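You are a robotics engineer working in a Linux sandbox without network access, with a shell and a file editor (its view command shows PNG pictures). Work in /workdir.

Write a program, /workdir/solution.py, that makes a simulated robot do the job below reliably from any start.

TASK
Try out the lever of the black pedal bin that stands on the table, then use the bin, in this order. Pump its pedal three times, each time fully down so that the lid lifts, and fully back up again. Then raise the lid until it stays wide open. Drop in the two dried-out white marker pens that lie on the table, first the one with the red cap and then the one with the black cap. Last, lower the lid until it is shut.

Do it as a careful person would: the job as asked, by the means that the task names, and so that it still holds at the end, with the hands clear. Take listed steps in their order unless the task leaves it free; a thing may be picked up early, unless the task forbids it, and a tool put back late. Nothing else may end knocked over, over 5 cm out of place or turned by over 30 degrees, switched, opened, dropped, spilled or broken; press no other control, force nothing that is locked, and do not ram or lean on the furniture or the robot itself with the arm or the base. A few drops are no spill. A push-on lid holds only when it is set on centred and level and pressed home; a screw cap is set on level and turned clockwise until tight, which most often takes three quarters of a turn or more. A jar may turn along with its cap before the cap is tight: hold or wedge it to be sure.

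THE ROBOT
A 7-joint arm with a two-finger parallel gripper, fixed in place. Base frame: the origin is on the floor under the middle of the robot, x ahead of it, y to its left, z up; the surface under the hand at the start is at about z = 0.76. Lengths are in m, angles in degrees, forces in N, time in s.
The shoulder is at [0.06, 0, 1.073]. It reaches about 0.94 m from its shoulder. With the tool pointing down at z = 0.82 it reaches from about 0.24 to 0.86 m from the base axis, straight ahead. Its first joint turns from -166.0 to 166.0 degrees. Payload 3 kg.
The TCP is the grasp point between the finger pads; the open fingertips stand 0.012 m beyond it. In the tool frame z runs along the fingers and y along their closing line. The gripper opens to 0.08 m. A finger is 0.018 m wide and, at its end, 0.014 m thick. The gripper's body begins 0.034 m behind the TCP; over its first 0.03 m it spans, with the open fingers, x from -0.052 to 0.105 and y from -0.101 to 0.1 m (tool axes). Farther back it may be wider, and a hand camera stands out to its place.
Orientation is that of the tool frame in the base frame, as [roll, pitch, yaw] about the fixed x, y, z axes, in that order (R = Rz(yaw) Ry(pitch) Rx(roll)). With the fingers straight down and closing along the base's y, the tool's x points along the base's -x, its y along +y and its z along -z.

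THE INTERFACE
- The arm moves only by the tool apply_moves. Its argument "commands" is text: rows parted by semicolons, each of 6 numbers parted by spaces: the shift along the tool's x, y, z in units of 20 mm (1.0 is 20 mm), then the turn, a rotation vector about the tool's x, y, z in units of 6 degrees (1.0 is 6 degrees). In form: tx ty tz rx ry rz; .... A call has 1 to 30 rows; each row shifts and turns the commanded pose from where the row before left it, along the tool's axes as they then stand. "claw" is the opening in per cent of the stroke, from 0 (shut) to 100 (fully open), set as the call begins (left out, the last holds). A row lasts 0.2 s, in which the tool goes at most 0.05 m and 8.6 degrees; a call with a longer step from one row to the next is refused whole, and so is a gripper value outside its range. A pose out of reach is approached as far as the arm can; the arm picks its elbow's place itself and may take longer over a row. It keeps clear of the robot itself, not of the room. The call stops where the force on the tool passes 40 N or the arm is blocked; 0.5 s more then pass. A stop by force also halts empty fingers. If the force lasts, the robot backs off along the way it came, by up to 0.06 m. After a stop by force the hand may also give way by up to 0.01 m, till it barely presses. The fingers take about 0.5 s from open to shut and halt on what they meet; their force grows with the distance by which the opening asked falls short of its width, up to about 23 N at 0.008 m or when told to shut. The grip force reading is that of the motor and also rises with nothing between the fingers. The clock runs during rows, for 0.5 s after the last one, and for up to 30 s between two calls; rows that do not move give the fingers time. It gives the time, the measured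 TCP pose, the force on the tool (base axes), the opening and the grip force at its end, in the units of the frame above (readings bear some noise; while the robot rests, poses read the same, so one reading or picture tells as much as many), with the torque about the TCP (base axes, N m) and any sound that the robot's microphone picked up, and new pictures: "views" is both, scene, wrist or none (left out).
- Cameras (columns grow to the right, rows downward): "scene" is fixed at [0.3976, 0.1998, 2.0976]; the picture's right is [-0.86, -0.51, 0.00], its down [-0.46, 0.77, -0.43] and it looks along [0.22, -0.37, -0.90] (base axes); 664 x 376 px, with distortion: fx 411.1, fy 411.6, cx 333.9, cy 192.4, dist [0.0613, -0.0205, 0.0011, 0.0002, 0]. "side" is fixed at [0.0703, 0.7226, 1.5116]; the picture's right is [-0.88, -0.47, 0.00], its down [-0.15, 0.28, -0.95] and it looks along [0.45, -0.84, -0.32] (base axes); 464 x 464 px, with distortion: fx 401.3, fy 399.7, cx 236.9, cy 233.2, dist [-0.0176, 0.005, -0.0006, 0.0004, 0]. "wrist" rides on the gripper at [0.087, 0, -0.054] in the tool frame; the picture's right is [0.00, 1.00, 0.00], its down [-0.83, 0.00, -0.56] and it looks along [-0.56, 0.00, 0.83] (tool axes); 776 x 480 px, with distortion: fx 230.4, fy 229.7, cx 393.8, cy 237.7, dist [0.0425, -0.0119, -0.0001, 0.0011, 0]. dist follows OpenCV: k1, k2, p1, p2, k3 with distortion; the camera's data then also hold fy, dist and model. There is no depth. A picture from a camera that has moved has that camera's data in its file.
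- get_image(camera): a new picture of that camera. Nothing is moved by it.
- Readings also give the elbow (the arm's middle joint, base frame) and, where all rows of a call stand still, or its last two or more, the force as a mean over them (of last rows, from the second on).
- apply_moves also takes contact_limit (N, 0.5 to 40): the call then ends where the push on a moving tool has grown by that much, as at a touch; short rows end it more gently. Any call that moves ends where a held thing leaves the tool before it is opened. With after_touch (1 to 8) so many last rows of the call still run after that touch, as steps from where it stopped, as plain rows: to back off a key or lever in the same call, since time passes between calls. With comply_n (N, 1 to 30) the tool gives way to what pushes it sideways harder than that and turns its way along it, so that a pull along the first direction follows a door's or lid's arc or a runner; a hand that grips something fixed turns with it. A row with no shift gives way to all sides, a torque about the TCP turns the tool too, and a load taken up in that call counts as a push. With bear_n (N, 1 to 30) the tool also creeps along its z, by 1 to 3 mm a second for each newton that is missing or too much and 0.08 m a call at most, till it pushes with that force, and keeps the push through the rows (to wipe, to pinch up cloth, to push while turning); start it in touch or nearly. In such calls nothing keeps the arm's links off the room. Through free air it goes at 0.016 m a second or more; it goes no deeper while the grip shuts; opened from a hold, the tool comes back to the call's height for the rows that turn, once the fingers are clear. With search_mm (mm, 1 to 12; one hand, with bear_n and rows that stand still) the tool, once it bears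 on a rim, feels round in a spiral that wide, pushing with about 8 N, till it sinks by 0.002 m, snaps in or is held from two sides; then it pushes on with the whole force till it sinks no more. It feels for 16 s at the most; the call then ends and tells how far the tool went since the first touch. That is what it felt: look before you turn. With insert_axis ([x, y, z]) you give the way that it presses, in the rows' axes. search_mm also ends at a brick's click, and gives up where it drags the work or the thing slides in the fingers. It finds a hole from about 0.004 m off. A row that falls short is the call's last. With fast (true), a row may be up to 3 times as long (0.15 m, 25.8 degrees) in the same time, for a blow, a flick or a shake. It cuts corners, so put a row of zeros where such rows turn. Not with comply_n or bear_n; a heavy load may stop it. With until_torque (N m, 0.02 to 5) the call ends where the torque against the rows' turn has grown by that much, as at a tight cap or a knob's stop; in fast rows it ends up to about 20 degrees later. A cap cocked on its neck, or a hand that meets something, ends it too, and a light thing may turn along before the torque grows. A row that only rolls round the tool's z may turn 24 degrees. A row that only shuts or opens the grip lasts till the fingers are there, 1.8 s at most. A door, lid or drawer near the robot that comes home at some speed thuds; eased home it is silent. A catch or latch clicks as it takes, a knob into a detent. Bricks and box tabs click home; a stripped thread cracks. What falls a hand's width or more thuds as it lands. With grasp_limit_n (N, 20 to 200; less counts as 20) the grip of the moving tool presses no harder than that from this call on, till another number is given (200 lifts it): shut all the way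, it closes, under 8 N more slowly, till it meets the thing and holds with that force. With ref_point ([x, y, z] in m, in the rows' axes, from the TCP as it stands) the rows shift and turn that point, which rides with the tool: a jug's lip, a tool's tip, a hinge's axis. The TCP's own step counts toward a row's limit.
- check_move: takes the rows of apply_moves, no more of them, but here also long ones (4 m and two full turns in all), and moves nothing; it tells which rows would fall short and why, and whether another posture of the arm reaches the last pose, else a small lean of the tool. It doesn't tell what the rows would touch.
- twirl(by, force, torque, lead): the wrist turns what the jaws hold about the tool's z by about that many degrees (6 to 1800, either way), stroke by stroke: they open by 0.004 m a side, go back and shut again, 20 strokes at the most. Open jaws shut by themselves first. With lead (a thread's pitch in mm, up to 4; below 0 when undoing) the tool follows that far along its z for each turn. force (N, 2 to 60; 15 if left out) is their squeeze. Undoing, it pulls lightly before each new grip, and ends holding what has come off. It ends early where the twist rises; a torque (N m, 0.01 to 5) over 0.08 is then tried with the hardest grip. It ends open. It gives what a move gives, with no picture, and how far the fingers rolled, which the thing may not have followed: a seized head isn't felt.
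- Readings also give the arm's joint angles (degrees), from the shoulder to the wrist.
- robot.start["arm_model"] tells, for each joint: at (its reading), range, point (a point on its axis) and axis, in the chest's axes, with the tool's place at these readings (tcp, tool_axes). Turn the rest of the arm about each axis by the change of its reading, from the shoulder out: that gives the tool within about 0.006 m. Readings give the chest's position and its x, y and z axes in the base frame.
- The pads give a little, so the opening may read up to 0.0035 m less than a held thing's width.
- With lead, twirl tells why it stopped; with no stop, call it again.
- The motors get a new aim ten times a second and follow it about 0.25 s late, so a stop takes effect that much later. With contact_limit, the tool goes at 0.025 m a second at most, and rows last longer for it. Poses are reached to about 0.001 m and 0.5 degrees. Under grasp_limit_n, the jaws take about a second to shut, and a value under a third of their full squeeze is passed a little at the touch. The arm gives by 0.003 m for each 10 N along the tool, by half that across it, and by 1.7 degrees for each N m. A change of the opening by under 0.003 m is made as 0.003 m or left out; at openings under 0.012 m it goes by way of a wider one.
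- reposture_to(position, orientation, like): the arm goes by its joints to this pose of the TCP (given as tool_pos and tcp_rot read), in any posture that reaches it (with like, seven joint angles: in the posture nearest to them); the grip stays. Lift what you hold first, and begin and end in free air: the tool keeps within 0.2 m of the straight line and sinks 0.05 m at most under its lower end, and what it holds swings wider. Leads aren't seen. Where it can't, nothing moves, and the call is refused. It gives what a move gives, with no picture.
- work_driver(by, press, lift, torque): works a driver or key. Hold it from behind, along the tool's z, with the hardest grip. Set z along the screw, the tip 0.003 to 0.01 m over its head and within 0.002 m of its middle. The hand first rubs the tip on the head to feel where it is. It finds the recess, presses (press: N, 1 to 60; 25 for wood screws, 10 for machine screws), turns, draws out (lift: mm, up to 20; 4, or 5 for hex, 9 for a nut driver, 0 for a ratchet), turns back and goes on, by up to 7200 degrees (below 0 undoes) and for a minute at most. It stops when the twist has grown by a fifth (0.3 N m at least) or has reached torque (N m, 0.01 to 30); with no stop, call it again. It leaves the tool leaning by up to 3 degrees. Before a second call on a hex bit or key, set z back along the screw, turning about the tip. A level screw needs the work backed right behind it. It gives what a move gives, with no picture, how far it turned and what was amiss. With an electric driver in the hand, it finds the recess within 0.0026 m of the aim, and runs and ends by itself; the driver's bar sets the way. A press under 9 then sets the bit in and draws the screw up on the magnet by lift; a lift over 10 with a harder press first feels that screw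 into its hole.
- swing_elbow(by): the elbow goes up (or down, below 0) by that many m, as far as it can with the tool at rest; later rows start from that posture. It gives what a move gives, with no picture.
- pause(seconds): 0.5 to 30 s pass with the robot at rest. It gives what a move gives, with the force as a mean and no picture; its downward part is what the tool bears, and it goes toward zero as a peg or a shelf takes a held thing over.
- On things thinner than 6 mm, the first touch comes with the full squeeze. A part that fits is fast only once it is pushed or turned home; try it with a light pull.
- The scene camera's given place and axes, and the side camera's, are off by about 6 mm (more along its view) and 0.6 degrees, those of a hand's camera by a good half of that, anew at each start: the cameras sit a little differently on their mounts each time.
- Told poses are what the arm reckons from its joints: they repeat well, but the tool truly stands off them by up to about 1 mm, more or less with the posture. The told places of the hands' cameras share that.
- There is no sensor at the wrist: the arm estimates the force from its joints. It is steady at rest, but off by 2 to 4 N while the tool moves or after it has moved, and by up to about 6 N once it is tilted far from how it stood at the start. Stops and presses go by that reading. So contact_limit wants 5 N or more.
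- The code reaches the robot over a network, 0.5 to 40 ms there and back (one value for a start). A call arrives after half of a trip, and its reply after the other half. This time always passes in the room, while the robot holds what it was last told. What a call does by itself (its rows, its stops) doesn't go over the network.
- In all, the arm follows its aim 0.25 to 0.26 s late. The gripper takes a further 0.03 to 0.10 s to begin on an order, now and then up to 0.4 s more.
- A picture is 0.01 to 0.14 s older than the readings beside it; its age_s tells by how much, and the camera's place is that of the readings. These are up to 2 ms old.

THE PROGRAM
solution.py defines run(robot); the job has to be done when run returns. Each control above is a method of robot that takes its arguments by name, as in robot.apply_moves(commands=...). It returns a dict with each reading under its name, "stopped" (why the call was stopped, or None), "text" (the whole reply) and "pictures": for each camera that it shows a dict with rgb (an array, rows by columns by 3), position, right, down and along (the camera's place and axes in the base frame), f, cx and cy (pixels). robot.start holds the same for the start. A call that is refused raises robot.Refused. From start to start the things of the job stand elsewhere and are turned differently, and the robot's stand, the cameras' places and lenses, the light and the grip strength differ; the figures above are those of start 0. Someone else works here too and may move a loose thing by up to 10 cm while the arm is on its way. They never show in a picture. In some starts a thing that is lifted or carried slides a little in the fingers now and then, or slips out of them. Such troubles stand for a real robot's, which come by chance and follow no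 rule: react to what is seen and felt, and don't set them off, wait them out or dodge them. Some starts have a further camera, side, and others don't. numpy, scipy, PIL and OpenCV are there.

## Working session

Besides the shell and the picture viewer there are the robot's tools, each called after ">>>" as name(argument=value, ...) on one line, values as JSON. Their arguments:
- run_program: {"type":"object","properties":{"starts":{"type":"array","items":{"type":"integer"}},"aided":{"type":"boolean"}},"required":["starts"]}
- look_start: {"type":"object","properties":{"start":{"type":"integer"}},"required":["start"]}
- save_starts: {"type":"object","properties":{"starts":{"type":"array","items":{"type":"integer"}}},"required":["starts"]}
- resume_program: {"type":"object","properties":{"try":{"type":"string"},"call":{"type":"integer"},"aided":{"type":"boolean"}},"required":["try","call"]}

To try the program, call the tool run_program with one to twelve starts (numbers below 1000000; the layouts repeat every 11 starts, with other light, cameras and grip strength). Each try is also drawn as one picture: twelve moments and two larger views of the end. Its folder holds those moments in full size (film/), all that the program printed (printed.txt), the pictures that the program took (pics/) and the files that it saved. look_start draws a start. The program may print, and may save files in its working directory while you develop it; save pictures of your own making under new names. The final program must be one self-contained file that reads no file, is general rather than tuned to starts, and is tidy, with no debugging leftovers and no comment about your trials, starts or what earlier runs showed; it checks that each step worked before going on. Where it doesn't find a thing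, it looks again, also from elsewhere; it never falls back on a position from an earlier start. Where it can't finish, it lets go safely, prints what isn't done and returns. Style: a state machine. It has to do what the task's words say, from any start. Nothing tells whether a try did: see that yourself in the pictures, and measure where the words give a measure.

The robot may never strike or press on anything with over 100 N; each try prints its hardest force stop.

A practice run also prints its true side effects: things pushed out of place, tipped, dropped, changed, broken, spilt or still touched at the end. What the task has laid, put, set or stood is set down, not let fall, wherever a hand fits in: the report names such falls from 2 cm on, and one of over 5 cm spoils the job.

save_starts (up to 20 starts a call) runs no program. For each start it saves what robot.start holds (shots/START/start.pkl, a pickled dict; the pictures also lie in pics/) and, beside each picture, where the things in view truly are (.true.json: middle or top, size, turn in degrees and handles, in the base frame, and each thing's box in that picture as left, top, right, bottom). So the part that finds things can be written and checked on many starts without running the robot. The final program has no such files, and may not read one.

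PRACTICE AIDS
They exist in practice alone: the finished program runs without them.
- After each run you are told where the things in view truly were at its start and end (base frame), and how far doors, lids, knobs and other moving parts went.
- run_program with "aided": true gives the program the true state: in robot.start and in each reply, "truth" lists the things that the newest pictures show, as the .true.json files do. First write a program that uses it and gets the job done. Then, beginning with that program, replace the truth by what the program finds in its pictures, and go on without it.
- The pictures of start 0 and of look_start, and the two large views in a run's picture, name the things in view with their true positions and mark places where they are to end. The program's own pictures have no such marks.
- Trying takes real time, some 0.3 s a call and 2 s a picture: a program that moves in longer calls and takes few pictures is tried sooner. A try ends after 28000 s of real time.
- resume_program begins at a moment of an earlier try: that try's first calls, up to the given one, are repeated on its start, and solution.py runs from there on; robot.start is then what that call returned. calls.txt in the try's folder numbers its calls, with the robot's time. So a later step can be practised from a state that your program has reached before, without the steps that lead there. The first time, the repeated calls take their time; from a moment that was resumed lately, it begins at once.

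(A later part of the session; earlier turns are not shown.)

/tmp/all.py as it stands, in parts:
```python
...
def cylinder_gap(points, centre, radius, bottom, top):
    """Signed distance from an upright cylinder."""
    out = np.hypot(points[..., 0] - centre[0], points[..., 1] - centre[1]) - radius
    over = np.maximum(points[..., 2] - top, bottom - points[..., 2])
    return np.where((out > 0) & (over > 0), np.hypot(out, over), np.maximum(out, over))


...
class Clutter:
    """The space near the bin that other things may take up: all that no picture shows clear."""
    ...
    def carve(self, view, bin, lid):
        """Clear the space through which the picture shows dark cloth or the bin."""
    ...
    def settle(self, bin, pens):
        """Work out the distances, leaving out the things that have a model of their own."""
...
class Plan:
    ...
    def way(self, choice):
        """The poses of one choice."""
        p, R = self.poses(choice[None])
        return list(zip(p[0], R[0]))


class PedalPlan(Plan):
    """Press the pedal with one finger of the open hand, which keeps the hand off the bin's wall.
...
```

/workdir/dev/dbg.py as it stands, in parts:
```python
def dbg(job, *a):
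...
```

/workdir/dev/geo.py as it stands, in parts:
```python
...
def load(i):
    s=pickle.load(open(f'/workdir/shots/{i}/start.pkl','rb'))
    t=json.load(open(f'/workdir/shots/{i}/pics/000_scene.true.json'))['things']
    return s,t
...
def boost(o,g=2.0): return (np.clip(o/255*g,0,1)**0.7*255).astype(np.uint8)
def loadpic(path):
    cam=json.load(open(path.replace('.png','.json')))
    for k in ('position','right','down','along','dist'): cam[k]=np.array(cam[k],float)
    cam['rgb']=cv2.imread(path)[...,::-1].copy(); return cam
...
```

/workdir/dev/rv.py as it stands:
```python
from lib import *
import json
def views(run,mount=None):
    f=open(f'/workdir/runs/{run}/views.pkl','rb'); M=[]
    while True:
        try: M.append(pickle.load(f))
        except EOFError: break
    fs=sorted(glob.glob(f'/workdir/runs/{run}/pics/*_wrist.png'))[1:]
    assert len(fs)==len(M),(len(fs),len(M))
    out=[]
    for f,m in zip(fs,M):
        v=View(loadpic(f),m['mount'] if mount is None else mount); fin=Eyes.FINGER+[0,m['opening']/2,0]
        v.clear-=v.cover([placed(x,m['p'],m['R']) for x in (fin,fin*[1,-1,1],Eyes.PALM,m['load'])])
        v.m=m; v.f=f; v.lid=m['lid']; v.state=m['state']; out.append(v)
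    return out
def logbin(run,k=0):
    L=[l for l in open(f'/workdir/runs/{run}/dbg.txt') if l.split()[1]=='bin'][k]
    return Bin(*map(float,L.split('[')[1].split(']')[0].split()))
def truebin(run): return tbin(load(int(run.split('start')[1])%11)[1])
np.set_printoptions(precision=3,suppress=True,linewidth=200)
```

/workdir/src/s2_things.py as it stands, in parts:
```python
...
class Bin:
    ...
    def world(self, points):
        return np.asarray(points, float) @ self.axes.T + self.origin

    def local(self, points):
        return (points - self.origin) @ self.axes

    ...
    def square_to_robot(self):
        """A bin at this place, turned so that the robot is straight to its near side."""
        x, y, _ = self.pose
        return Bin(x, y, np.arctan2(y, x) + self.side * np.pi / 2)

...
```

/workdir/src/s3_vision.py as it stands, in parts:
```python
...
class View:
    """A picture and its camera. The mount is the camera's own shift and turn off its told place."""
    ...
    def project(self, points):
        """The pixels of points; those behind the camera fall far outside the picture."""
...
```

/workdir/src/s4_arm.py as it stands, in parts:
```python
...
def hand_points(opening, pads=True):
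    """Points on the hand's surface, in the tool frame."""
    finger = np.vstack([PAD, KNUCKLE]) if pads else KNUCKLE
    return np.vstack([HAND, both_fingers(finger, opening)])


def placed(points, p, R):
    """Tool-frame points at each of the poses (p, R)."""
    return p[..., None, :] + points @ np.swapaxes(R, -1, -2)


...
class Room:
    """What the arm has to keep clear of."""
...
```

>>> run_program(starts=[20,21,22,23,24,25,26,27,28,29,30])

```text
start 20: the program ran to its end; ended at 375 s after 201 calls; force stops 0; side effects: none; picture: runs/011_start20/film.png
truly, at the start (base frame, m): pedal middle [0.8, 0.143, 0.799], turned to -0.0 degrees (shut 0.0, open 6.0); pedal bin lid middle [0.8, -0.006, 1.123], turned to -0.0 degrees (shut 0.0, open 94.0); marker pen middle [0.615, -0.247, 0.769], turned 107.0 degrees; pedal bin middle [0.8, -0.007, 0.932], turned 180.0 degrees; marker pen middle [0.383, -0.089, 0.769], turned -56.0 degrees
truly, at the end (base frame, m): pedal middle [0.8, 0.143, 0.799], turned to -0.0 degrees (shut 0.0, open 6.0); pedal bin lid middle [0.8, -0.006, 1.123], turned to -0.0 degrees (shut 0.0, open 94.0); marker pen middle [0.781, 0.007, 0.792], turned -127.0 degrees; pedal bin middle [0.8, -0.007, 0.932], turned 180.0 degrees; marker pen middle [0.819, -0.001, 0.803], turned -58.0 degrees
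truly, parts that move: pedal turns from 0 (shut) to 6 (open) degrees: -0 at the start, -0 to 6.5 on the way, -0 at the end; pedal bin lid turns from 0 (shut) to 94 (open) degrees: -0 at the start, -0 to 94 on the way, -0 at the end; kitchen scale tare button slides from 0 (shut) to 2 (open) mm: -0 at the start, -0 to -0 on the way, -0 at the end
Trying to drop the pen into the bin: a move was stopped: the held thing left the tool; the commanded pose is now the measured one.
Trying to lower the lid: it found no way there; nothing moved.
The job is done.

start 21: the program ran to its end; ended at 317 s after 171 calls; force stops 0; side effects: none; picture: runs/011_start21/film.png
truly, at the start (base frame, m): pedal middle [0.603, -0.461, 0.799], turned to -0.0 degrees (shut 0.0, open 6.0); pedal bin lid middle [0.497, -0.566, 1.123], turned to -0.0 degrees (shut 0.0, open 94.0); marker pen middle [0.2, -0.513, 0.769], turned -170.0 degrees; pedal bin middle [0.496, -0.567, 0.932], turned 135.0 degrees; marker pen middle [0.232, -0.346, 0.769], turned 39.0 degrees
truly, at the end (base frame, m): pedal middle [0.603, -0.461, 0.799], turned to -0.0 degrees (shut 0.0, open 6.0); pedal bin lid middle [0.497, -0.566, 1.123], turned to -0.0 degrees (shut 0.0, open 94.0); marker pen middle [0.53, -0.572, 0.793], turned -101.0 degrees; pedal bin middle [0.497, -0.567, 0.932], turned 135.0 degrees; marker pen middle [0.447, -0.503, 0.793], turned -147.0 degrees
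truly, parts that move: pedal turns from 0 (shut) to 6 (open) degrees: -0 at the start, -0 to 6.5 on the way, -0 at the end; pedal bin lid turns from 0 (shut) to 94 (open) degrees: -0 at the start, -0 to 94 on the way, -0 at the end; iron heat dial turns from 0 (shut) to 270 (open) degrees: 0 at the start, 0 to 0 on the way, 0 at the end
Trying to pick up a pen: the red pen is no longer under the hand.
The job is done.

start 22: the program ran to its end; ended at 378 s after 203 calls; force stops 0; side effects: none; picture: runs/011_start22/film.png
truly, at the start (base frame, m): pedal middle [0.754, 0.1, 0.799], turned to -0.0 degrees (shut 0.0, open 6.0); pedal bin lid middle [0.754, -0.049, 1.123], turned to -0.0 degrees (shut 0.0, open 94.0); marker pen middle [0.588, -0.134, 0.769], turned -104.0 degrees; pedal bin middle [0.754, -0.05, 0.932], turned 180.0 degrees; marker pen middle [0.411, -0.084, 0.769], turned -136.0 degrees
truly, at the end (base frame, m): pedal middle [0.754, 0.1, 0.799], turned to -0.0 degrees (shut 0.0, open 6.0); pedal bin lid middle [0.754, -0.049, 1.123], turned to -0.0 degrees (shut 0.0, open 94.0); marker pen middle [0.839, -0.037, 0.793], turned -80.0 degrees; pedal bin middle [0.754, -0.05, 0.932], turned 180.0 degrees; marker pen middle [0.67, -0.068, 0.793], turned 103.0 degrees
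truly, parts that move: pedal turns from 0 (shut) to 6 (open) degrees: -0 at the start, -0 to 6.5 on the way, -0 at the end; pedal bin lid turns from 0 (shut) to 94 (open) degrees: -0 at the start, -0 to 94 on the way, -0 at the end; iron heat dial turns from 0 (shut) to 270 (open) degrees: 0 at the start, 0 to 0 on the way, 0 at the end
Trying to pick up a pen: the black pen is no longer under the hand.
Trying to withdraw and check the result: the lid is not seen shut.
The job is done.

start 23: the program ran to its end; ended at 309 s after 170 calls; force stops 0; side effects: none; picture: runs/011_start23/film.png
truly, at the start (base frame, m): pedal middle [0.8, 0.148, 0.799], turned to -0.0 degrees (shut 0.0, open 6.0); pedal bin lid middle [0.8, -0.001, 1.123], turned to -0.0 degrees (shut 0.0, open 94.0); marker pen middle [0.634, -0.277, 0.769], turned 110.0 degrees; pedal bin middle [0.8, -0.002, 0.932], turned 180.0 degrees; marker pen middle [0.399, -0.074, 0.769], turned -145.0 degrees
truly, at the end (base frame, m): pedal middle [0.8, 0.148, 0.799], turned to -0.0 degrees (shut 0.0, open 6.0); pedal bin lid middle [0.8, -0.001, 1.123], turned to -0.0 degrees (shut 0.0, open 94.0); marker pen middle [0.773, -0.002, 0.793], turned -87.0 degrees; pedal bin middle [0.8, -0.002, 0.932], turned 180.0 degrees; marker pen middle [0.885, -0.014, 0.794], turned 82.0 degrees
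truly, parts that move: pedal turns from 0 (shut) to 6 (open) degrees: -0 at the start, -0 to 6.5 on the way, -0 at the end; pedal bin lid turns from 0 (shut) to 94 (open) degrees: -0 at the start, -0 to 94 on the way, -0 at the end; iron heat dial turns from 0 (shut) to 270 (open) degrees: 0 at the start, 0 to 0 on the way, 0 at the end; top thread box lid turns from 0 (shut) to 150 (open) degrees: -0 at the start, -0 to -0 on the way, -0 at the end; bottom thread box lid turns from 0 (shut) to 150 (open) degrees: -0 at the start, -0 to -0 on the way, -0 at the end
Trying to pick up a pen: the black pen is no longer under the hand.
The job is done.

start 24: the program ran to its end; ended at 242 s after 131 calls; force stops 0; side effects: none; picture: runs/011_start24/film.png
truly, at the start (base frame, m): pedal middle [0.668, -0.464, 0.799], turned to -0.0 degrees (shut 0.0, open 6.0); pedal bin lid middle [0.562, -0.569, 1.123], turned to -0.0 degrees (shut 0.0, open 94.0); marker pen middle [0.18, -0.532, 0.769], turned 165.0 degrees; pedal bin middle [0.561, -0.57, 0.932], turned 135.0 degrees; marker pen middle [0.269, -0.328, 0.769], turned 90.0 degrees
truly, at the end (base frame, m): pedal middle [0.668, -0.464, 0.799], turned to -0.0 degrees (shut 0.0, open 6.0); pedal bin lid middle [0.562, -0.569, 1.123], turned to -0.0 degrees (shut 0.0, open 94.0); marker pen middle [0.549, -0.575, 0.793], turned 80.0 degrees; pedal bin middle [0.562, -0.57, 0.932], turned 135.0 degrees; marker pen middle [0.566, -0.591, 0.806], turned 179.0 degrees
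truly, parts that move: pedal turns from 0 (shut) to 6 (open) degrees: -0 at the start, -0 to 6.5 on the way, -0 at the end; pedal bin lid turns from 0 (shut) to 94 (open) degrees: -0 at the start, -0 to 94 on the way, -0 at the end; iron heat dial turns from 0 (shut) to 270 (open) degrees: 0 at the start, 0 to 0 on the way, 0 at the end
The job is done.

start 25: the program ran to its end; ended at 245 s after 134 calls; force stops 0; side effects: none; picture: runs/011_start25/film.png
truly, at the start (base frame, m): pedal middle [0.668, -0.455, 0.799], turned to -0.0 degrees (shut 0.0, open 6.0); pedal bin lid middle [0.562, -0.561, 1.123], turned to -0.0 degrees (shut 0.0, open 94.0); marker pen middle [0.332, -0.368, 0.769], turned -67.0 degrees; pedal bin middle [0.562, -0.561, 0.932], turned 135.0 degrees; marker pen middle [0.364, -0.291, 0.769], turned 135.0 degrees
truly, at the end (base frame, m): pedal middle [0.668, -0.456, 0.799], turned to -0.0 degrees (shut 0.0, open 6.0); pedal bin lid middle [0.562, -0.561, 1.123], turned to -0.0 degrees (shut 0.0, open 94.0); marker pen middle [0.586, -0.564, 0.793], turned 95.0 degrees; pedal bin middle [0.562, -0.561, 0.932], turned 135.0 degrees; marker pen middle [0.563, -0.605, 0.805], turned 169.0 degrees
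truly, parts that move: pedal turns from 0 (shut) to 6 (open) degrees: -0 at the start, -0 to 6.5 on the way, -0 at the end; pedal bin lid turns from 0 (shut) to 94 (open) degrees: -0 at the start, -0 to 94 on the way, -0 at the end
The job is done.

start 26: the program ran to its end; ended at 236 s after 127 calls; force stops 0; side effects: none; picture: runs/011_start26/film.png
truly, at the start (base frame, m): pedal middle [0.677, -0.454, 0.799], turned to -0.0 degrees (shut 0.0, open 6.0); pedal bin lid middle [0.572, -0.559, 1.123], turned to -0.0 degrees (shut 0.0, open 94.0); marker pen middle [0.17, -0.557, 0.769], turned -11.0 degrees; pedal bin middle [0.571, -0.56, 0.932], turned 135.0 degrees; marker pen middle [0.187, -0.344, 0.769], turned -100.0 degrees
truly, at the end (base frame, m): pedal middle [0.678, -0.454, 0.799], turned to -0.0 degrees (shut 0.0, open 6.0); pedal bin lid middle [0.572, -0.559, 1.123], turned to -0.0 degrees (shut 0.0, open 94.0); marker pen middle [0.602, -0.561, 0.792], turned 85.0 degrees; pedal bin middle [0.572, -0.56, 0.932], turned 135.0 degrees; marker pen middle [0.622, -0.612, 0.794], turned 57.0 degrees
truly, parts that move: pedal turns from 0 (shut) to 6 (open) degrees: -0 at the start, -0 to 6.5 on the way, -0 at the end; pedal bin lid turns from 0 (shut) to 94 (open) degrees: -0 at the start, -0 to 94 on the way, -0 at the end; iron heat dial turns from 0 (shut) to 270 (open) degrees: 0 at the start, 0 to 0 on the way, 0 at the end
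The job is done.

start 27: the program ran to its end; ended at 254 s after 138 calls; force stops 0; side effects: none; picture: runs/011_start27/film.png
truly, at the start (base frame, m): pedal middle [0.744, 0.1, 0.799], turned to -0.0 degrees (shut 0.0, open 6.0); pedal bin lid middle [0.744, -0.049, 1.123], turned to -0.0 degrees (shut 0.0, open 94.0); marker pen middle [0.673, -0.258, 0.769], turned -125.0 degrees; pedal bin middle [0.744, -0.05, 0.932], turned 180.0 degrees; marker pen middle [0.405, -0.176, 0.769], turned -161.0 degrees
truly, at the end (base frame, m): pedal middle [0.744, 0.1, 0.799], turned to -0.0 degrees (shut 0.0, open 6.0); pedal bin lid middle [0.744, -0.049, 1.123], turned to -0.0 degrees (shut 0.0, open 94.0); marker pen middle [0.709, -0.056, 0.792], turned -73.0 degrees; pedal bin middle [0.744, -0.05, 0.932], turned 180.0 degrees; marker pen middle [0.754, 0.005, 0.793], turned 128.0 degrees
truly, parts that move: pedal turns from 0 (shut) to 6 (open) degrees: -0 at the start, -0 to 6.5 on the way, -0 at the end; pedal bin lid turns from 0 (shut) to 94 (open) degrees: -0 at the start, -0 to 94 on the way, -0 at the end; iron heat dial turns from 0 (shut) to 270 (open) degrees: 0 at the start, 0 to 0 on the way, 0 at the end; top thread box lid turns from 0 (shut) to 150 (open) degrees: -0 at the start, -0 to -0 on the way, -0 at the end; middle thread box lid turns from 0 (shut) to 150 (open) degrees: -0 at the start, -0 to -0 on the way, -0 at the end; bottom thread box lid turns from 0 (shut) to 150 (open) degrees: -0 at the start, -0 to -0 on the way, -0 at the end
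The job is done.

start 28: the program ran to its end; ended at 242 s after 132 calls; force stops 0; side effects: none; picture: runs/011_start28/film.png
truly, at the start (base frame, m): pedal middle [0.63, -0.488, 0.799], turned to -0.0 degrees (shut 0.0, open 6.0); pedal bin lid middle [0.525, -0.594, 1.123], turned to -0.0 degrees (shut 0.0, open 94.0); marker pen middle [0.333, -0.561, 0.769], turned -129.0 degrees; pedal bin middle [0.524, -0.595, 0.932], turned 135.0 degrees; marker pen middle [0.371, -0.365, 0.769], turned -45.0 degrees
truly, at the end (base frame, m): pedal middle [0.63, -0.489, 0.799], turned to -0.0 degrees (shut 0.0, open 6.0); pedal bin lid middle [0.525, -0.594, 1.123], turned to -0.0 degrees (shut 0.0, open 94.0); marker pen middle [0.541, -0.616, 0.793], turned -142.0 degrees; pedal bin middle [0.524, -0.595, 0.932], turned 135.0 degrees; marker pen middle [0.485, -0.561, 0.792], turned 180.0 degrees
truly, parts that move: pedal turns from 0 (shut) to 6 (open) degrees: -0 at the start, -0 to 6.5 on the way, -0 at the end; pedal bin lid turns from 0 (shut) to 94 (open) degrees: -0 at the start, -0 to 94 on the way, -0 at the end; iron heat dial turns from 0 (shut) to 270 (open) degrees: 0 at the start, 0 to 0 on the way, 0 at the end
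The job is done.

start 29: the program ran to its end; ended at 241 s after 128 calls; force stops 0; side effects: none; picture: runs/011_start29/film.png
truly, at the start (base frame, m): pedal middle [0.648, -0.506, 0.799], turned to -0.0 degrees (shut 0.0, open 6.0); pedal bin lid middle [0.542, -0.612, 1.123], turned to -0.0 degrees (shut 0.0, open 94.0); marker pen middle [0.29, -0.632, 0.769], turned 126.0 degrees; pedal bin middle [0.542, -0.612, 0.932], turned 135.0 degrees; marker pen middle [0.388, -0.503, 0.769], turned -131.0 degrees
truly, at the end (base frame, m): pedal middle [0.646, -0.506, 0.799], turned to -0.0 degrees (shut 0.0, open 6.0); pedal bin lid middle [0.542, -0.612, 1.123], turned to -0.0 degrees (shut 0.0, open 94.0); marker pen middle [0.552, -0.601, 0.793], turned 125.0 degrees; pedal bin middle [0.541, -0.612, 0.932], turned 135.0 degrees; marker pen middle [0.597, -0.563, 0.793], turned -38.0 degrees
truly, parts that move: pedal turns from 0 (shut) to 6 (open) degrees: -0 at the start, -0 to 6.5 on the way, -0 at the end; pedal bin lid turns from 0 (shut) to 94 (open) degrees: -0 at the start, -0 to 94 on the way, -0 at the end
The job is done.

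start 30: the program ran to its end; ended at 244 s after 139 calls; force stops 0; side effects: none; picture: runs/011_start30/film.png
truly, at the start (base frame, m): pedal middle [0.578, -0.437, 0.799], turned to -0.0 degrees (shut 0.0, open 6.0); pedal bin lid middle [0.473, -0.542, 1.123], turned to -0.0 degrees (shut 0.0, open 94.0); marker pen middle [0.286, -0.651, 0.769], turned 45.0 degrees; pedal bin middle [0.472, -0.543, 0.932], turned 135.0 degrees; marker pen middle [0.228, -0.327, 0.769], turned -119.0 degrees
truly, at the end (base frame, m): pedal middle [0.578, -0.437, 0.799], turned to -0.0 degrees (shut 0.0, open 6.0); pedal bin lid middle [0.473, -0.542, 1.123], turned to -0.0 degrees (shut 0.0, open 94.0); marker pen middle [0.446, -0.523, 0.793], turned -115.0 degrees; pedal bin middle [0.472, -0.543, 0.932], turned 135.0 degrees; marker pen middle [0.503, -0.579, 0.792], turned -71.0 degrees
truly, parts that move: pedal turns from 0 (shut) to 6 (open) degrees: -0 at the start, -0 to 6.5 on the way, -0 at the end; pedal bin lid turns from 0 (shut) to 94 (open) degrees: -0 at the start, -0 to 94 on the way, -0 at the end; iron heat dial turns from 0 (shut) to 270 (open) degrees: 0 at the start, 0 to 0 on the way, 0 at the end; top thread box lid turns from 0 (shut) to 150 (open) degrees: -0 at the start, -0 to -0 on the way, -0 at the end; middle thread box lid turns from 0 (shut) to 150 (open) degrees: -0 at the start, -0 to -0 on the way, -0 at the end; bottom thread box lid turns from 0 (shut) to 150 (open) degrees: -0 at the start, -0 to -0 on the way, -0 at the end
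The job is done.
```

```bash
cd /workdir; cat > dev/sum.py <<'EOF'
import sys,glob,re
for d in sorted(glob.glob(f'/workdir/runs/{sys.argv[1]}_*'),key=lambda s:int(s.split('start')[1])):
    L=[l.split() for l in open(d+'/dbg.txt')]; T=open(d+'/dbg.txt').read().splitlines()
    g=lambda k:[l[2:] for l in L if l[1]==k]
    gap=lambda k:[t.split('] [')[1] [:6] for t in T if t.split()[1]==k]
    sup=[min(map(float,t.rsplit('[',1)[1].strip(']').split())) for t in T if t.split()[1]=='bin']
    print(d.split('/')[-1],'sup',sup,'conf',[l[-1][:4] for l in g('confirm')],'pedal',gap('pedal'),'pick',gap('pick'),'in',[l[0] for l in g('inside')],[l[0][0] for l in g('landed')],
      'str',[(l[0][0],l[1][:4],l[2][:4]) for l in g('stroke') if l[0]!='True' or abs(float(l[1])-1.19)>0.03 or float(l[2])>0.02],'lid',[l[-1][:4] for l in g('lid') if l[0]=='now'],'end',[l[0][:4] for l in g('end')],'grip',[l[0][2:] for l in g('grip')])
    for t in T:
        if t.split()[1] in('TROUBLE','STOP'): print('     ',t[:170])
EOF
python3 dev/sum.py 011; for s in 20 21 22 23; do echo $s; grep -E " (pen|pick|FETCH|DROP|SEARCH) ?" runs/011_start$s/dbg.txt | cut -c1-130; done
```

```text
011_start20 sup [0.3854, 0.4616, 0.4348] conf ['0.39', '0.67', '0.59', '0.73', '0.73'] pedal ['-0.001'] pick ['0.0220', '0.0220', '0.0220'] in ['1', '2'] ['T', 'T'] str [] lid ['1.64', '0.00'] end ['0.00'] grip ['0155', '0160', '0158']
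      193 STOP the held thing left the tool; the commanded pose is now the measured one p [ 0.5222 -0.0628  1.1211] f [-0.3 -0.7  1. ]
      193 TROUBLE a move was stopped: the held thing left the tool; the commanded pose is now the measured one
      290 TROUBLE it found no way there; nothing moved
011_start21 sup [0.3753, 0.3254] conf ['0.57', '0.66', '0.58', '0.76', '0.66'] pedal ['0.0162'] pick ['0.0220', '0.0218', '0.0162'] in ['1', '2'] ['T', 'T'] str [('T', '1.22', '0.00'), ('T', '1.22', '0.00')] lid ['1.66', '0.00'] end ['0.01'] grip ['0157', '0154']
      144 TROUBLE the red pen is no longer under the hand
011_start22 sup [0.3935, 0.3557, 0.4258] conf ['0.53', '0.69', '0.40', '0.78', '0.74'] pedal ['0.0162'] pick ['0.0170', '0.0220', '0.0220'] in ['1', '3'] ['T', 'T'] str [('T', '1.19', '0.03')] lid ['1.66', '0.00'] end ['0.08', '0.00'] grip ['0160', '0160']
      192 TROUBLE the black pen is no longer under the hand
      328 TROUBLE the lid is not seen shut
011_start23 sup [0.4392, 0.3894] conf ['0.61', '0.72', '0.57', '0.75', '0.73'] pedal ['-0.000'] pick ['0.0220', '0.0220', '0.0220'] in ['1', '2'] ['T', 'T'] str [] lid ['1.64', '0.00'] end ['0.06'] grip ['0161', '0158']
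      181 TROUBLE the black pen is no longer under the hand
011_start24 sup [0.3799] conf ['0.55', '0.74', '0.76', '0.66', '0.72'] pedal ['0.0024'] pick ['0.0220', '0.0220'] in ['1', '2'] ['T', 'T'] str [('T', '1.19', '0.03'), ('T', '1.19', '0.03')] lid ['1.66', '0.00'] end ['0.00'] grip ['0156', '0158']
011_start25 sup [0.3377] conf ['0.55', '0.66', '0.44', '0.75', '0.69'] pedal ['0.0161'] pick ['0.0220', '0.0175'] in ['1', '2'] ['T', 'T'] str [] lid ['1.64', '0.00'] end ['0.00'] grip ['0156', '0154']
011_start26 sup [0.3495] conf ['0.58', '0.71', '0.49', '0.60', '0.75'] pedal ['-0.006'] pick ['0.0220', '0.0220'] in ['1', '2'] ['T', 'T'] str [('T', '1.19', '0.03'), ('T', '1.19', '0.03')] lid ['1.64', '0.00'] end ['0.00'] grip ['0157', '0157']
011_start27 sup [0.3881] conf ['0.48', '0.71', '0.76', '0.58', '0.74'] pedal ['0.0164'] pick ['0.0163', '0.0220'] in ['1', '2'] ['T', 'T'] str [] lid ['1.66', '0.00'] end ['0.00'] grip ['0159', '0159']
011_start28 sup [0.3984] conf ['0.55', '0.66', '0.73', '0.72', '0.68'] pedal ['0.0161'] pick ['0.0209', '0.0163'] in ['1', '3'] ['T', 'T'] str [] lid ['1.64', '0.00'] end ['0.00'] grip ['0159', '0168']
011_start29 sup [0.4088] conf ['0.55', '0.66', '0.66', '0.68', '0.73'] pedal ['0.0162'] pick ['0.0220', '0.0160'] in ['1', '2'] ['T', 'T'] str [] lid ['1.64', '0.00'] end ['0.00'] grip ['0157', '0165']
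011_start30 sup [0.4311] conf ['0.55', '0.71', '0.76', '0.68', '0.71'] pedal ['0.0162'] pick ['0.0220', '0.0162'] in ['1', '2'] ['T', 'T'] str [] lid ['1.64', '0.00'] end ['0.00'] grip ['0158', '0165']
20
23 pen red 0.6152 [0.6114 -0.2466 0.7690] [-0.2853 0.9584 0.0000] 0.3047
23 pen black 0.5102 [0.3833 -0.0872 0.7690] [0.5637 -0.8260 -0.0000] 0.4239
115 FETCH
126 pen red 0.6577 [0.6120 -0.2466 0.7690] [-0.2862 0.9582 0.0000] 0.3036
126 pick [0.0003 0.0065 0.0802 -0.0006 -0.1596] [0.0220] [-28.6 18.2 0.0754 113 4.08 52.1 41.9]
143 DROP
166 FETCH
174 pen black 0.5860 [0.3829 -0.0867 0.7690] [0.5653 -0.8249 -0.0000] 0.4211
174 pen black 0.2462 [0.2318 0.0798 0.7690] [0.0270 -0.9996 -0.0000] 0.5715
174 pick [0.0019 0.0084 0.1901 -0.0006 0.9148] [0.0220] [-22.4 -27.7 1.15 165 8.38 51.8 27.9]
189 DROP
226 pen black 0.6237 [0.5211 -0.0645 0.7690] [0.5801 -0.8145 -0.0000] 0.2840
226 pen black 0.2172 [0.2440 0.3737 0.7690] [0.0740 -0.9973 -0.0000] 0.6738
226 FETCH
246 pen black 0.6407 [0.5214 -0.0638 0.7690] [0.5739 -0.8189 -0.0000] 0.2835
246 pick [0.0003 -0.0016 0.0480 0.0005 0.2487] [0.0220] [-9.7 -7.75 -0.4512 148 2.8 41.7 42.8]
262 DROP
325 pen black 0.2173 [0.2409 0.4141 0.7690] [-0.0728 0.9973 0.0000] 0.6996
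21
27 pen black 0.6416 [0.2318 -0.3448 0.7690] [0.7848 0.6198 0.0000] 0.3464
27 pen red 0.6247 [0.2005 -0.5128 0.7690] [-0.9848 -0.1739 -0.0000] 0.3016
122 FETCH
128 pen black 0.6649 [0.2315 -0.3447 0.7690] [0.7804 0.6253 0.0000] 0.3471
128 pen red 0.5439 [0.2010 -0.5128 0.7690] [-0.9862 -0.1656 -0.0000] 0.3019
128 pick [-0.0013 -0.0059 0.0101 0.0002 0.4921] [0.0220] [-101 5.35 22.5 133 -2.18 42.1 93.7]
144 TROUBLE the red pen is no longer under the hand
182 pen black 0.6239 [0.2315 -0.3452 0.7690] [0.7820 0.6233 0.0000] 0.3462
182 pen red 0.6133 [0.1125 -0.4748 0.7690] [-0.9997 -0.0232 0.0000] 0.3955
182 pen red 0.5192 [0.1123 -0.4743 0.7690] [-0.9988 0.0490 0.0000] 0.3958
182 FETCH
204 pen black 0.6216 [0.2315 -0.3458 0.7690] [0.7817 0.6237 0.0000] 0.3459
204 pen red 0.5669 [0.1125 -0.4755 0.7690] [-0.9999 -0.0103 -0.0000] 0.3953
204 pen red 0.5169 [0.1114 -0.4748 0.7690] [-0.9988 0.0490 0.0000] 0.3966
204 pen red 0.4611 [0.1124 -0.4771 0.7690] [-0.9988 -0.0490 -0.0000] 0.3951
204 pick [-0.0060 -0.1671 0.3621 -0.0007 -0.2700] [0.0218] [-73.7 0.4809 -8.19 138 -25.6 51.2 -55.1]
218 DROP
239 FETCH
247 pen black 0.6863 [0.2314 -0.3450 0.7690] [0.7829 0.6222 0.0000] 0.3487
247 pick [0.0022 -0.7430 0.7004 -0.0031 0.8000] [0.0162] [-49.1 -6.36 -2.68 146 -30.2 72.2 -29.7]
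262 DROP
22
25 pen black 0.6676 [0.4126 -0.0838 0.7690] [-0.7147 -0.6994 -0.0000] 0.3439
25 pen red 0.6294 [0.5882 -0.1343 0.7690] [-0.2426 -0.9701 -0.0000] 0.1867
125 FETCH
131 pen black 0.6733 [0.4120 -0.0836 0.7690] [-0.7141 -0.7000 -0.0000] 0.3438
131 pen red 0.6383 [0.5890 -0.1333 0.7690] [-0.2474 -0.9689 -0.0000] 0.1855
131 pick [0.0116 -0.1395 -0.2743 -0.0023 -1] [0.0170] [-32.6 5.43 10.8 132 21.3 44.4 -105]
150 DROP
172 FETCH
180 pen black 0.6388 [0.4119 -0.0847 0.7690] [-0.7139 -0.7002 -0.0000] 0.3439
180 pick [-0.0016 0.0273 0.1988 0.0005 -0.8536] [0.0220] [-12.9 -24.3 1.18 163 -12.4 47.9 -49]
192 TROUBLE the black pen is no longer under the hand
225 pen black 0.6974 [0.4229 -0.1843 0.7690] [-0.5507 -0.8347 -0.0000] 0.3577
225 FETCH
244 pen black 0.7149 [0.4237 -0.1853 0.7690] [-0.5492 -0.8357 -0.0000] 0.3575
244 pick [-0.0004 0.0062 -0.0153 0.0003 -0.4194] [0.0220] [-31.2 -16.2 -0.5678 158 1.15 38.6 -89.7]
260 DROP
23
24 pen black 0.6522 [0.3982 -0.0740 0.7690] [-0.8208 -0.5713 -0.0000] 0.4070
24 pen red 0.6381 [0.6306 -0.2770 0.7690] [-0.3428 0.9394 0.0000] 0.3219
113 FETCH
121 pen red 0.6463 [0.6316 -0.2782 0.7690] [-0.3437 0.9391 0.0000] 0.3230
121 pick [-0.0007 -0.0070 0.0668 -0.0004 -1] [0.0220] [-32.1 24 2.14 104 1.98 54.8 39]
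139 DROP
161 FETCH
169 pen black 0.5765 [0.3980 -0.0746 0.7690] [-0.8196 -0.5730 -0.0000] 0.4041
169 pen black 0.2110 [0.2385 0.1291 0.7690] [-0.0293 0.9996 0.0000] 0.5724
169 pick [-0.0021 -0.0202 0.1695 0.0002 -0.4986] [0.0220] [-13.7 -27 1.78 165 -8.2 48.9 -40.2]
181 TROUBLE the black pen is no longer under the hand
214 pen black 0.6636 [0.4163 -0.1368 0.7690] [-0.7726 -0.6349 -0.0000] 0.4056
214 FETCH
235 pen black 0.5919 [0.4164 -0.1380 0.7690] [-0.7691 -0.6391 -0.0000] 0.4060
235 pick [-0.0004 0.0033 0.0275 -0.0002 -0.9874] [0.0220] [-25 -21.6 0.0344 162 -2.19 40 -63.2]
251 DROP
```

```bash
cd /workdir; grep -n -B3 -A2 -i "refus\|no way" runs/011_start20/calls.txt | cut -c1-260; grep -A3 -B3 "^29[0-9]\|^28[0-9]" runs/011_start20/moves.txt | cut -c1-200; grep " lid " runs/011_start20/dbg.txt; ls runs/011_start20/film runs/011_start20/pics; for s in 20 23 24 26; do grep -E "pedal|press" runs/011_start$s/dbg.txt; done
```

```text
276.6 p [ 0.7847 -0.0222  1.1031] miss [ 0.  -0.1  0. ] f [ 0.3  1.3 -0.5] tq [0.02, 0.07, 0.16] w 0.0496 q [ 0 31  1 70 -7 76 46]  : thud
277.8 p [ 0.7845 -0.0207  1.1725] miss [ 0.1  0.7 -0.2] f [ 0.   1.  -0.7] tq [-0.04, -0.03, 0.02] w 0.0496 q [ 0 33  0 57 -7 87 45]  
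279.8 p [ 0.7046 -0.0204  1.2328] miss [0.2 0.3 0.1] f [0.4 0.4 0.1] tq [0.09, 0.13, 0.14] w 0.0496 q [ 0 15  0 76 -6 86 45]  
281.2 p [ 0.7047 -0.0204  1.2327] miss [ 0.1  0.  -0.1] f [ 0.4  0.4 -0.1] tq [0.08, 0.12, 0.14] w 0.0796 q [ 0 15  0 76 -6 86 45]  
282.4 p [0.5874 0.0339 1.3695] miss [ 0.1 -0.4 -0. ] f [ 0.4 -0.1  1.1] tq [0.2, 0.14, 0.11] w 0.0796 q [  4   0   3  74  -7 103  50]  
284.7 p [0.6895 0.03   1.2968] miss [ 0.4 -0.1 -0.6] f [-0.7  0.3 -1.4] tq [-0.04, 0.03, 0.11] w 0.0796 q [  9  16   1  66 -21  97 -18]  
287.0 p [0.7752 0.0503 1.2147] miss [ 0.7 -0.3 -0.3] f [ 0.8  0.1 -0.1] tq [-0.09, 0.18, 0.04] w 0.0796 q [ 14  32   0  57 -37  92 -86]  
287.8 p [0.7751 0.0504 1.2149] miss [-0.1  0.1  0.2] f [ 0.7  0.  -0.3] tq [-0.09, 0.17, 0.05] w 0.0796 q [ 14  32   0  57 -37  92 -86]  
290.2 p [ 0.657  -0.0438  1.3978] miss [ 0.6  1.3 -0.8] f [ 0.1 -0.1 -0.4] tq [-0.05, 0.08, 0.08] w 0.0796 q [ 22   7 -19  67 -23  93 -77]  
293.6 p [ 4.2830e-01 -5.0000e-04  1.4338e+00] miss [ 0.5 -0.5  0.3] f [-0.7  1.2 -1.6] tq [0.01, 0.01, 0.15] w 0.0796 q [  4 -13  -3  75  -1 127   0]  
294.7 p [ 4.2830e-01 -5.0000e-04  1.4339e+00] miss [0.  0.  0.1] f [-0.8  1.1 -1.6] tq [0.01, 0.0, 0.16] w 0.0796 q [  4 -13  -3  75  -1 127   0]  
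295.4 p [ 4.2830e-01 -5.0000e-04  1.4338e+00] miss [ 0.   0.  -0.1] f [-0.6  1.  -1.7] tq [0.01, 0.03, 0.16] w 0.0796 q [  4 -13  -3  75  -1 127   0]  
299.4 p [ 0.4164 -0.0516  1.3352] miss [-0.  -0.2  0. ] f [-0.5  1.7  0. ] tq [-0.15, 0.04, 0.22] w 0.0796 q [  9 -30 -11 108  -6 103   6]  
301.1 p [ 0.3891 -0.0543  1.1868] miss [ 0.1 -0.2 -0.4] f [-1.1  0.5  0.5] tq [0.01, 0.12, 0.1] w 0.0796 q [ 16 -48 -20 142 -11  78  11]  
301.8 p [ 0.3891 -0.0543  1.187 ] miss [0.  0.  0.2] f [-1.1  0.4  0.4] tq [0.02, 0.12, 0.11] w 0.0796 q [ 16 -48 -20 142 -11  78  11]  
303.5 p [ 0.4346 -0.0792  1.2935] miss [-0.3  0.1  0.2] f [ 0.4  1.  -0.8] tq [0.03, 0.1, 0.1] w 0.0796 q [  7 -28 -16 112  -2  98   9]  
94 lid 52.6 [-17.3 25.2 55.9 115 -117 89.7 37.2]
115 lid now 1.64
288 lid 56.1 [37.7 -7.3 -50.3 93.5 16.1 38.1 -21.7]
325 lid 53.1 [40.3 -5.39 -53.7 89.7 15 43.1 -19.4]
362 lid now 0.0000
runs/011_start20/film:
00_0s.png
01_19s.png
02_50s.png
03_65s.png
04_88s.png
05_111s.png
06_140s.png
07_178s.png
08_210s.png
09_251s.png
10_295s.png
11_375s.png

runs/011_start20/pics:
000_scene.json
000_scene.png
000_side.json
000_side.png
000_wrist.json
000_wrist.png
002_wrist.json
002_wrist.png
003_scene.json
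003_scene.png
006_wrist.json
006_wrist.png
011_wrist.json
011_wrist.png
016_wrist.json
016_wrist.png
019_wrist.json
019_wrist.png
020_scene.json
020_scene.png
025_wrist.json
025_wrist.png
030_scene.json
030_scene.png
035_scene.json
035_scene.png
038_scene.json
038_scene.png
043_scene.json
043_scene.png
046_scene.json
046_scene.png
051_scene.json
051_scene.png
060_wrist.json
060_wrist.png
069_wrist.json
069_wrist.png
079_wrist.json
079_wrist.png
086_wrist.json
086_wrist.png
097_wrist.json
097_wrist.png
106_wrist.json
106_wrist.png
114_wrist.json
114_wrist.png
119_wrist.json
119_wrist.png
130_wrist.json
130_wrist.png
132_scene.json
132_scene.png
135_wrist.json
135_wrist.png
140_wrist.json
140_wrist.png
146_wrist.json
146_wrist.png
149_wrist.json
149_wrist.png
150_scene.json
150_scene.png
156_wrist.json
156_wrist.png
161_wrist.json
161_wrist.png
171_wrist.json
171_wrist.png
182_wrist.json
182_wrist.png
188_wrist.json
188_wrist.png
189_scene.json
189_scene.png
192_wrist.json
192_wrist.png
200_wrist.json
200_wrist.png
204_wrist.json
204_wrist.png
207_wrist.json
207_wrist.png
208_scene.json
208_scene.png
213_wrist.json
213_wrist.png
222_wrist.json
222_wrist.png
230_wrist.json
230_wrist.png
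23 pedal [0.3002 0.1742 0.5269 0.1654 0.0380 0.9723] [-0.0012] [20.3 17.5 0.1791 105 -23.8 56.6 93.3]
49 press [-0.0510 0.8825 29.8] 0.0052 [-3.8 -4 10.8] True
50 press [-0.1510 0.8825 30.1] 0.0069 [-5.3 -4.6 14.5] True
64 press [0.1490 0.5825 30.1] 0.0049 [-7 -2.2 12] True
65 press [-0.0510 0.5825 30.3] 0.0067 [-9.4 -2.8 16.1] True
78 press [0.3490 0.7825 29.8] 0.0052 [-6.6 -3.4 11.8] True
79 press [0.1490 0.6825 30] 0.0070 [-9.1 -4.6 14.8] True
24 pedal [0.3316 0.1732 0.5129 0.1624 0.0380 0.9974] [-0.0009] [19.7 17.9 1.72 104 -25.9 58.3 95.7]
48 press [-0.8116 0.5221 29.4] 0.0056 [-3.2 -1.8 12] True
49 press [-1.11 0.3221 29.6] 0.0074 [-5.7 -3.1 15.8] True
63 press [0.0884 0.6221 29.8] 0.0052 [-7.4 -1.4 12.8] True
64 press [-0.1116 0.6221 30.1] 0.0069 [-9.2 -0.6000 15.6] True
78 press [-0.9116 0.0221 29.4] 0.0056 [-4.2 -2.3 12.5] True
79 press [-0.7116 -0.1779 30.2] 0.0068 [-5.5 -2.2 15.6] True
22 pedal [0.3349 0.1920 0.5229 0.1663 0.0380 0.6647] [0.0024] [-23.9 18.2 -4.69 105 -24.8 54.7 90.7]
46 press [0.4016 0.9220 29] 0.0060 [-5 1.4 12.3] True
60 press [0.4016 0.6220 29.3] 0.0057 [-6.4 0.3000 12.8] True
61 press [0.4016 0.6220 29.6] 0.0074 [-7.7 1 16] True
75 press [0.3016 0.0220 29.7] 0.0053 [-7.9 3.9 12.5] True
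76 press [0.2016 -0.0780 30] 0.0070 [-9.2 3.1 15.4] True
21 pedal [0.2926 0.1489 0.5053 0.1599 0.0380 0.6860] [-0.0060] [-25.3 18.9 -2.75 103 -21.2 56.9 89.5]
48 press [-0.5059 0.7101 29.2] 0.0058 [-1.6 6 9.4] True
48 press [-0.6059 0.8101 29.3] 0.0077 [-2.1 6.5 11.3] True
62 press [-1.31 0.6101 28.9] 0.0061 [-3.6 4.8 13.9] True
76 press [0.0941 0.3101 29.3] 0.0057 [-1.3 1.3 9.9] True
77 press [-0.1059 0.4101 29.5] 0.0075 [-2.4 2.1 13.8] True
```

```bash
cd /workdir/dev; cat > t20.py <<'EOF'
from rv import *
import sys
ims=[]
for s in sys.argv[2:]:
    run=f'{sys.argv[1]}_start{s}'; B=truebin(run); fs=sorted(glob.glob(f'/workdir/runs/{run}/film/*.png'))
    v=View(loadpic(f'/workdir/runs/{run}/pics/000_scene.png'),np.zeros(6)); c=v.project(B.world([0.25,0,0.05])).astype(int)
    a,b=cv2.imread(fs[0]),cv2.imread(fs[-1]); k=a.shape[1]/664; c=(c*k).astype(int); h=int(70*k)
    cr=lambda im:cv2.resize(cv2.getRectSubPix(im,(2*h,2*h),tuple(map(float,c))),(300,300),interpolation=cv2.INTER_CUBIC)
    d=cv2.absdiff(cv2.GaussianBlur(a,(0,0),1),cv2.GaussianBlur(b,(0,0),1))
    ims+=[cr(a),cr(b),cr(np.uint8(np.clip(d*4.0,0,255)))]
    V=[v for v in views(run) if v.state=='PUMP']; ims.append(cv2.resize(boost(V[0].rgb[...,::-1],1.5),(485,300)))
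W=np.vstack([np.hstack(ims[k:k+4]) for k in range(0,len(ims),4)]); cv2.imwrite('/workdir/view/a.png',W)
EOF
python3 t20.py 011 20 23 24 26
```

```text
(no output)
```

View /workdir/view/a.png

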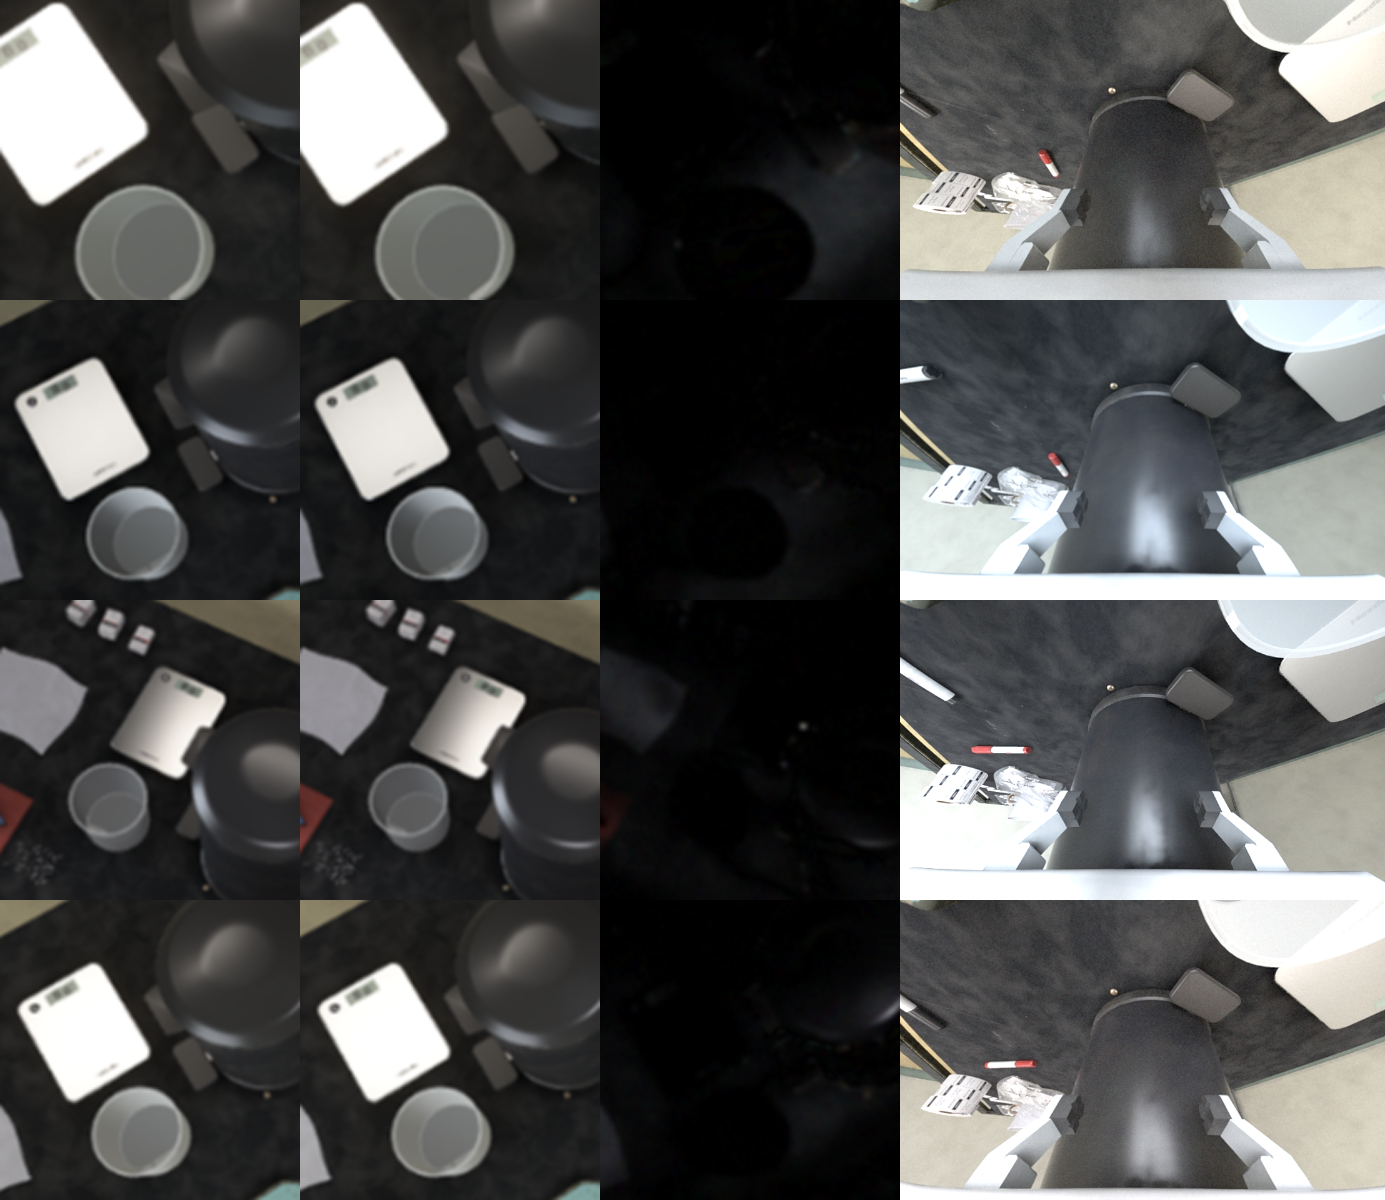

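```bash
cd /workdir/dev; cat > t21.py <<'EOF'
from rv import *
import sys
for s in sys.argv[2:]:
    run=f'{sys.argv[1]}_start{s}'; B=truebin(run); t=load(int(s)%11)[1]; tub=[o for o in t if 'tub' in o['name']][0]
    L=[l for l in open(f'/workdir/runs/{run}/dbg.txt') if l.split()[1]=='pedal'][0]; c=np.array(L.split('[')[1].split(']')[0].split(),float)
    V=views(run)[:5]; room=Room(); room.bin=b=logbin(run); C=Clutter(b.square_to_robot()); [C.carve(v,b,0) for v in V]; C.settle(b,[]); room.clutter=C
    pl=PedalPlan(room); p,R=pl.way(c)[-1]; P=placed(hand_points(0.08),p,R); P=P[P[:,2]>0.80]
    ctr=np.array(tub['centre']); sz=tub['size']
    gt=cylinder_gap(P,ctr,max(sz[:2])/2,0,ctr[2]+sz[2]/2); gb=cylinder_gap(P,B.origin,0.122,0,2); gc=C.gap(P); k=gc.argmin(); H=hand_points(0.08); H=H[placed(H,p,R)[:,2]>0.8]
    print(s,'tub',B.local(ctr),sz,'true tub gap %.3f bin gap %.3f | model clutter %.3f'%(gt.min(),gb.min(),gc.min()),'at',B.local(P[k]),'tool',H[k],'bin-near tool pt',H[gb.argmin()])
EOF
python3 t21.py 011 20 23 24 26
```

```text
Traceback (most recent call last):
  File "/workdir/dev/t21.py", line 4, in <module>
    run=f'{sys.argv[1]}_start{s}'; B=truebin(run); t=load(int(s)%11)[1]; tub=[o for o in t if 'tub' in o['name']][0]
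                                                                             ~~~~~~~~~~~~~~~~~~~~~~~~~~~~~~~~~~~~^^^
IndexError: list index out of range
```

```bash
cd /workdir/dev; cat geo.py | head -40; ls ../shots/9 ../shots/9/pics; python3 - <<'EOF'
import json,glob
for f in sorted(glob.glob('/workdir/shots/9/pics/*.true.json')):
    d=json.load(open(f)); d=d if isinstance(d,list) else d.get('things',d)
    print(f,[o['name'] for o in d])
EOF
```

```text
import numpy as np, cv2, json, pickle
def project(cam, P):
    P=np.asarray(P,float); d=P-np.asarray(cam['position'])
    x=d@np.asarray(cam['right']); y=d@np.asarray(cam['down']); z=d@np.asarray(cam['along'])
    z=np.where(z<1e-3,1e-3,z)
    x=x/z; y=y/z
    k1,k2,p1,p2,k3=cam['dist']; r2=np.minimum(x*x+y*y,4.5)
    g=1+k1*r2+k2*r2*r2+k3*r2**3
    xd=x*g+2*p1*x*y+p2*(r2+2*x*x); yd=y*g+p1*(r2+2*y*y)+2*p2*x*y
    return np.stack([cam['f']*xd+cam['cx'],cam['fy']*yd+cam['cy']],-1)
def ray(cam,uv):
    K=np.array([[cam['f'],0,cam['cx']],[0,cam['fy'],cam['cy']],[0,0,1]])
    n=cv2.undistortPoints(np.asarray(uv,float).reshape(-1,1,2),K,np.asarray(cam['dist'],float)).reshape(-1,2)
    return n[:,:1]*np.asarray(cam['right'])+n[:,1:]*np.asarray(cam['down'])+np.asarray(cam['along'])
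def onplane(cam,uv,z):
    r=ray(cam,uv); p=np.asarray(cam['position'])
    return p+r*((z-p[2])/r[:,2])[:,None]
def load(i):
    s=pickle.load(open(f'/workdir/shots/{i}/start.pkl','rb'))
    t=json.load(open(f'/workdir/shots/{i}/pics/000_scene.true.json'))['things']
    return s,t
def binpose(t):
    b=[o for o in t if o['name']=='pedal bin'][0]
    return np.array(b['centre'][:2]), np.radians(b['yaw']-90)
def topdown(cam,c,a,z,x0,x1,y0,y1,res):
    u=np.arange(x0,x1,res); v=np.arange(y1,y0,-res)
    U,V=np.meshgrid(u,v)
    P=np.stack([c[0]+U*np.cos(a)-V*np.sin(a),c[1]+U*np.sin(a)+V*np.cos(a),np.full_like(U,z)],-1)
    m=project(cam,P).astype(np.float32)
    return cv2.remap(cam['rgb'],m[...,0],m[...,1],cv2.INTER_CUBIC)
def boost(o,g=2.0): return (np.clip(o/255*g,0,1)**0.7*255).astype(np.uint8)
def loadpic(path):
    cam=json.load(open(path.replace('.png','.json')))
    for k in ('position','right','down','along','dist'): cam[k]=np.array(cam[k],float)
    cam['rgb']=cv2.imread(path)[...,::-1].copy(); return cam
def planeview(cam,o,eu,ev,u0,u1,v0,v1,res,grid=0.01,g=2.5):
    u=np.arange(u0,u1,res); v=np.arange(v1,v0,-res); U,V=np.meshgrid(u,v)
    P=o+U[...,None]*eu+V[...,None]*ev
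    m=project(cam,P).astype(np.float32)
    im=boost(cv2.remap(cam['rgb'],m[...,0],m[...,1],cv2.INTER_CUBIC),g)[...,::-1].copy()
../shots/9:
pics
start.pkl

../shots/9/pics:
000_scene.json
000_scene.png
000_scene.true.json
000_side.json
000_side.png
000_side.true.json
000_wrist.json
000_wrist.png
000_wrist.true.json
/workdir/shots/9/pics/000_scene.true.json ['pedal', 'pedal bin lid', 'marker pen', 'pedal bin', 'marker pen']
/workdir/shots/9/pics/000_side.true.json ['pedal', 'pedal bin lid', 'marker pen', 'pedal bin', 'marker pen']
/workdir/shots/9/pics/000_wrist.true.json ['pedal', 'pedal bin lid', 'marker pen', 'pedal bin', 'marker pen']
```

```bash
cd /workdir/dev; python3 - <<'EOF'
import cv2,numpy as np
ims=[cv2.imread(f'/workdir/runs/011_start{s}/film.png')[615:985,:640] for s in (20,23,24,26)]
cv2.imwrite('/workdir/view/a.png',np.vstack([np.hstack(ims[:2]),np.hstack(ims[2:])]))
EOF
```

```text
(no output)
```

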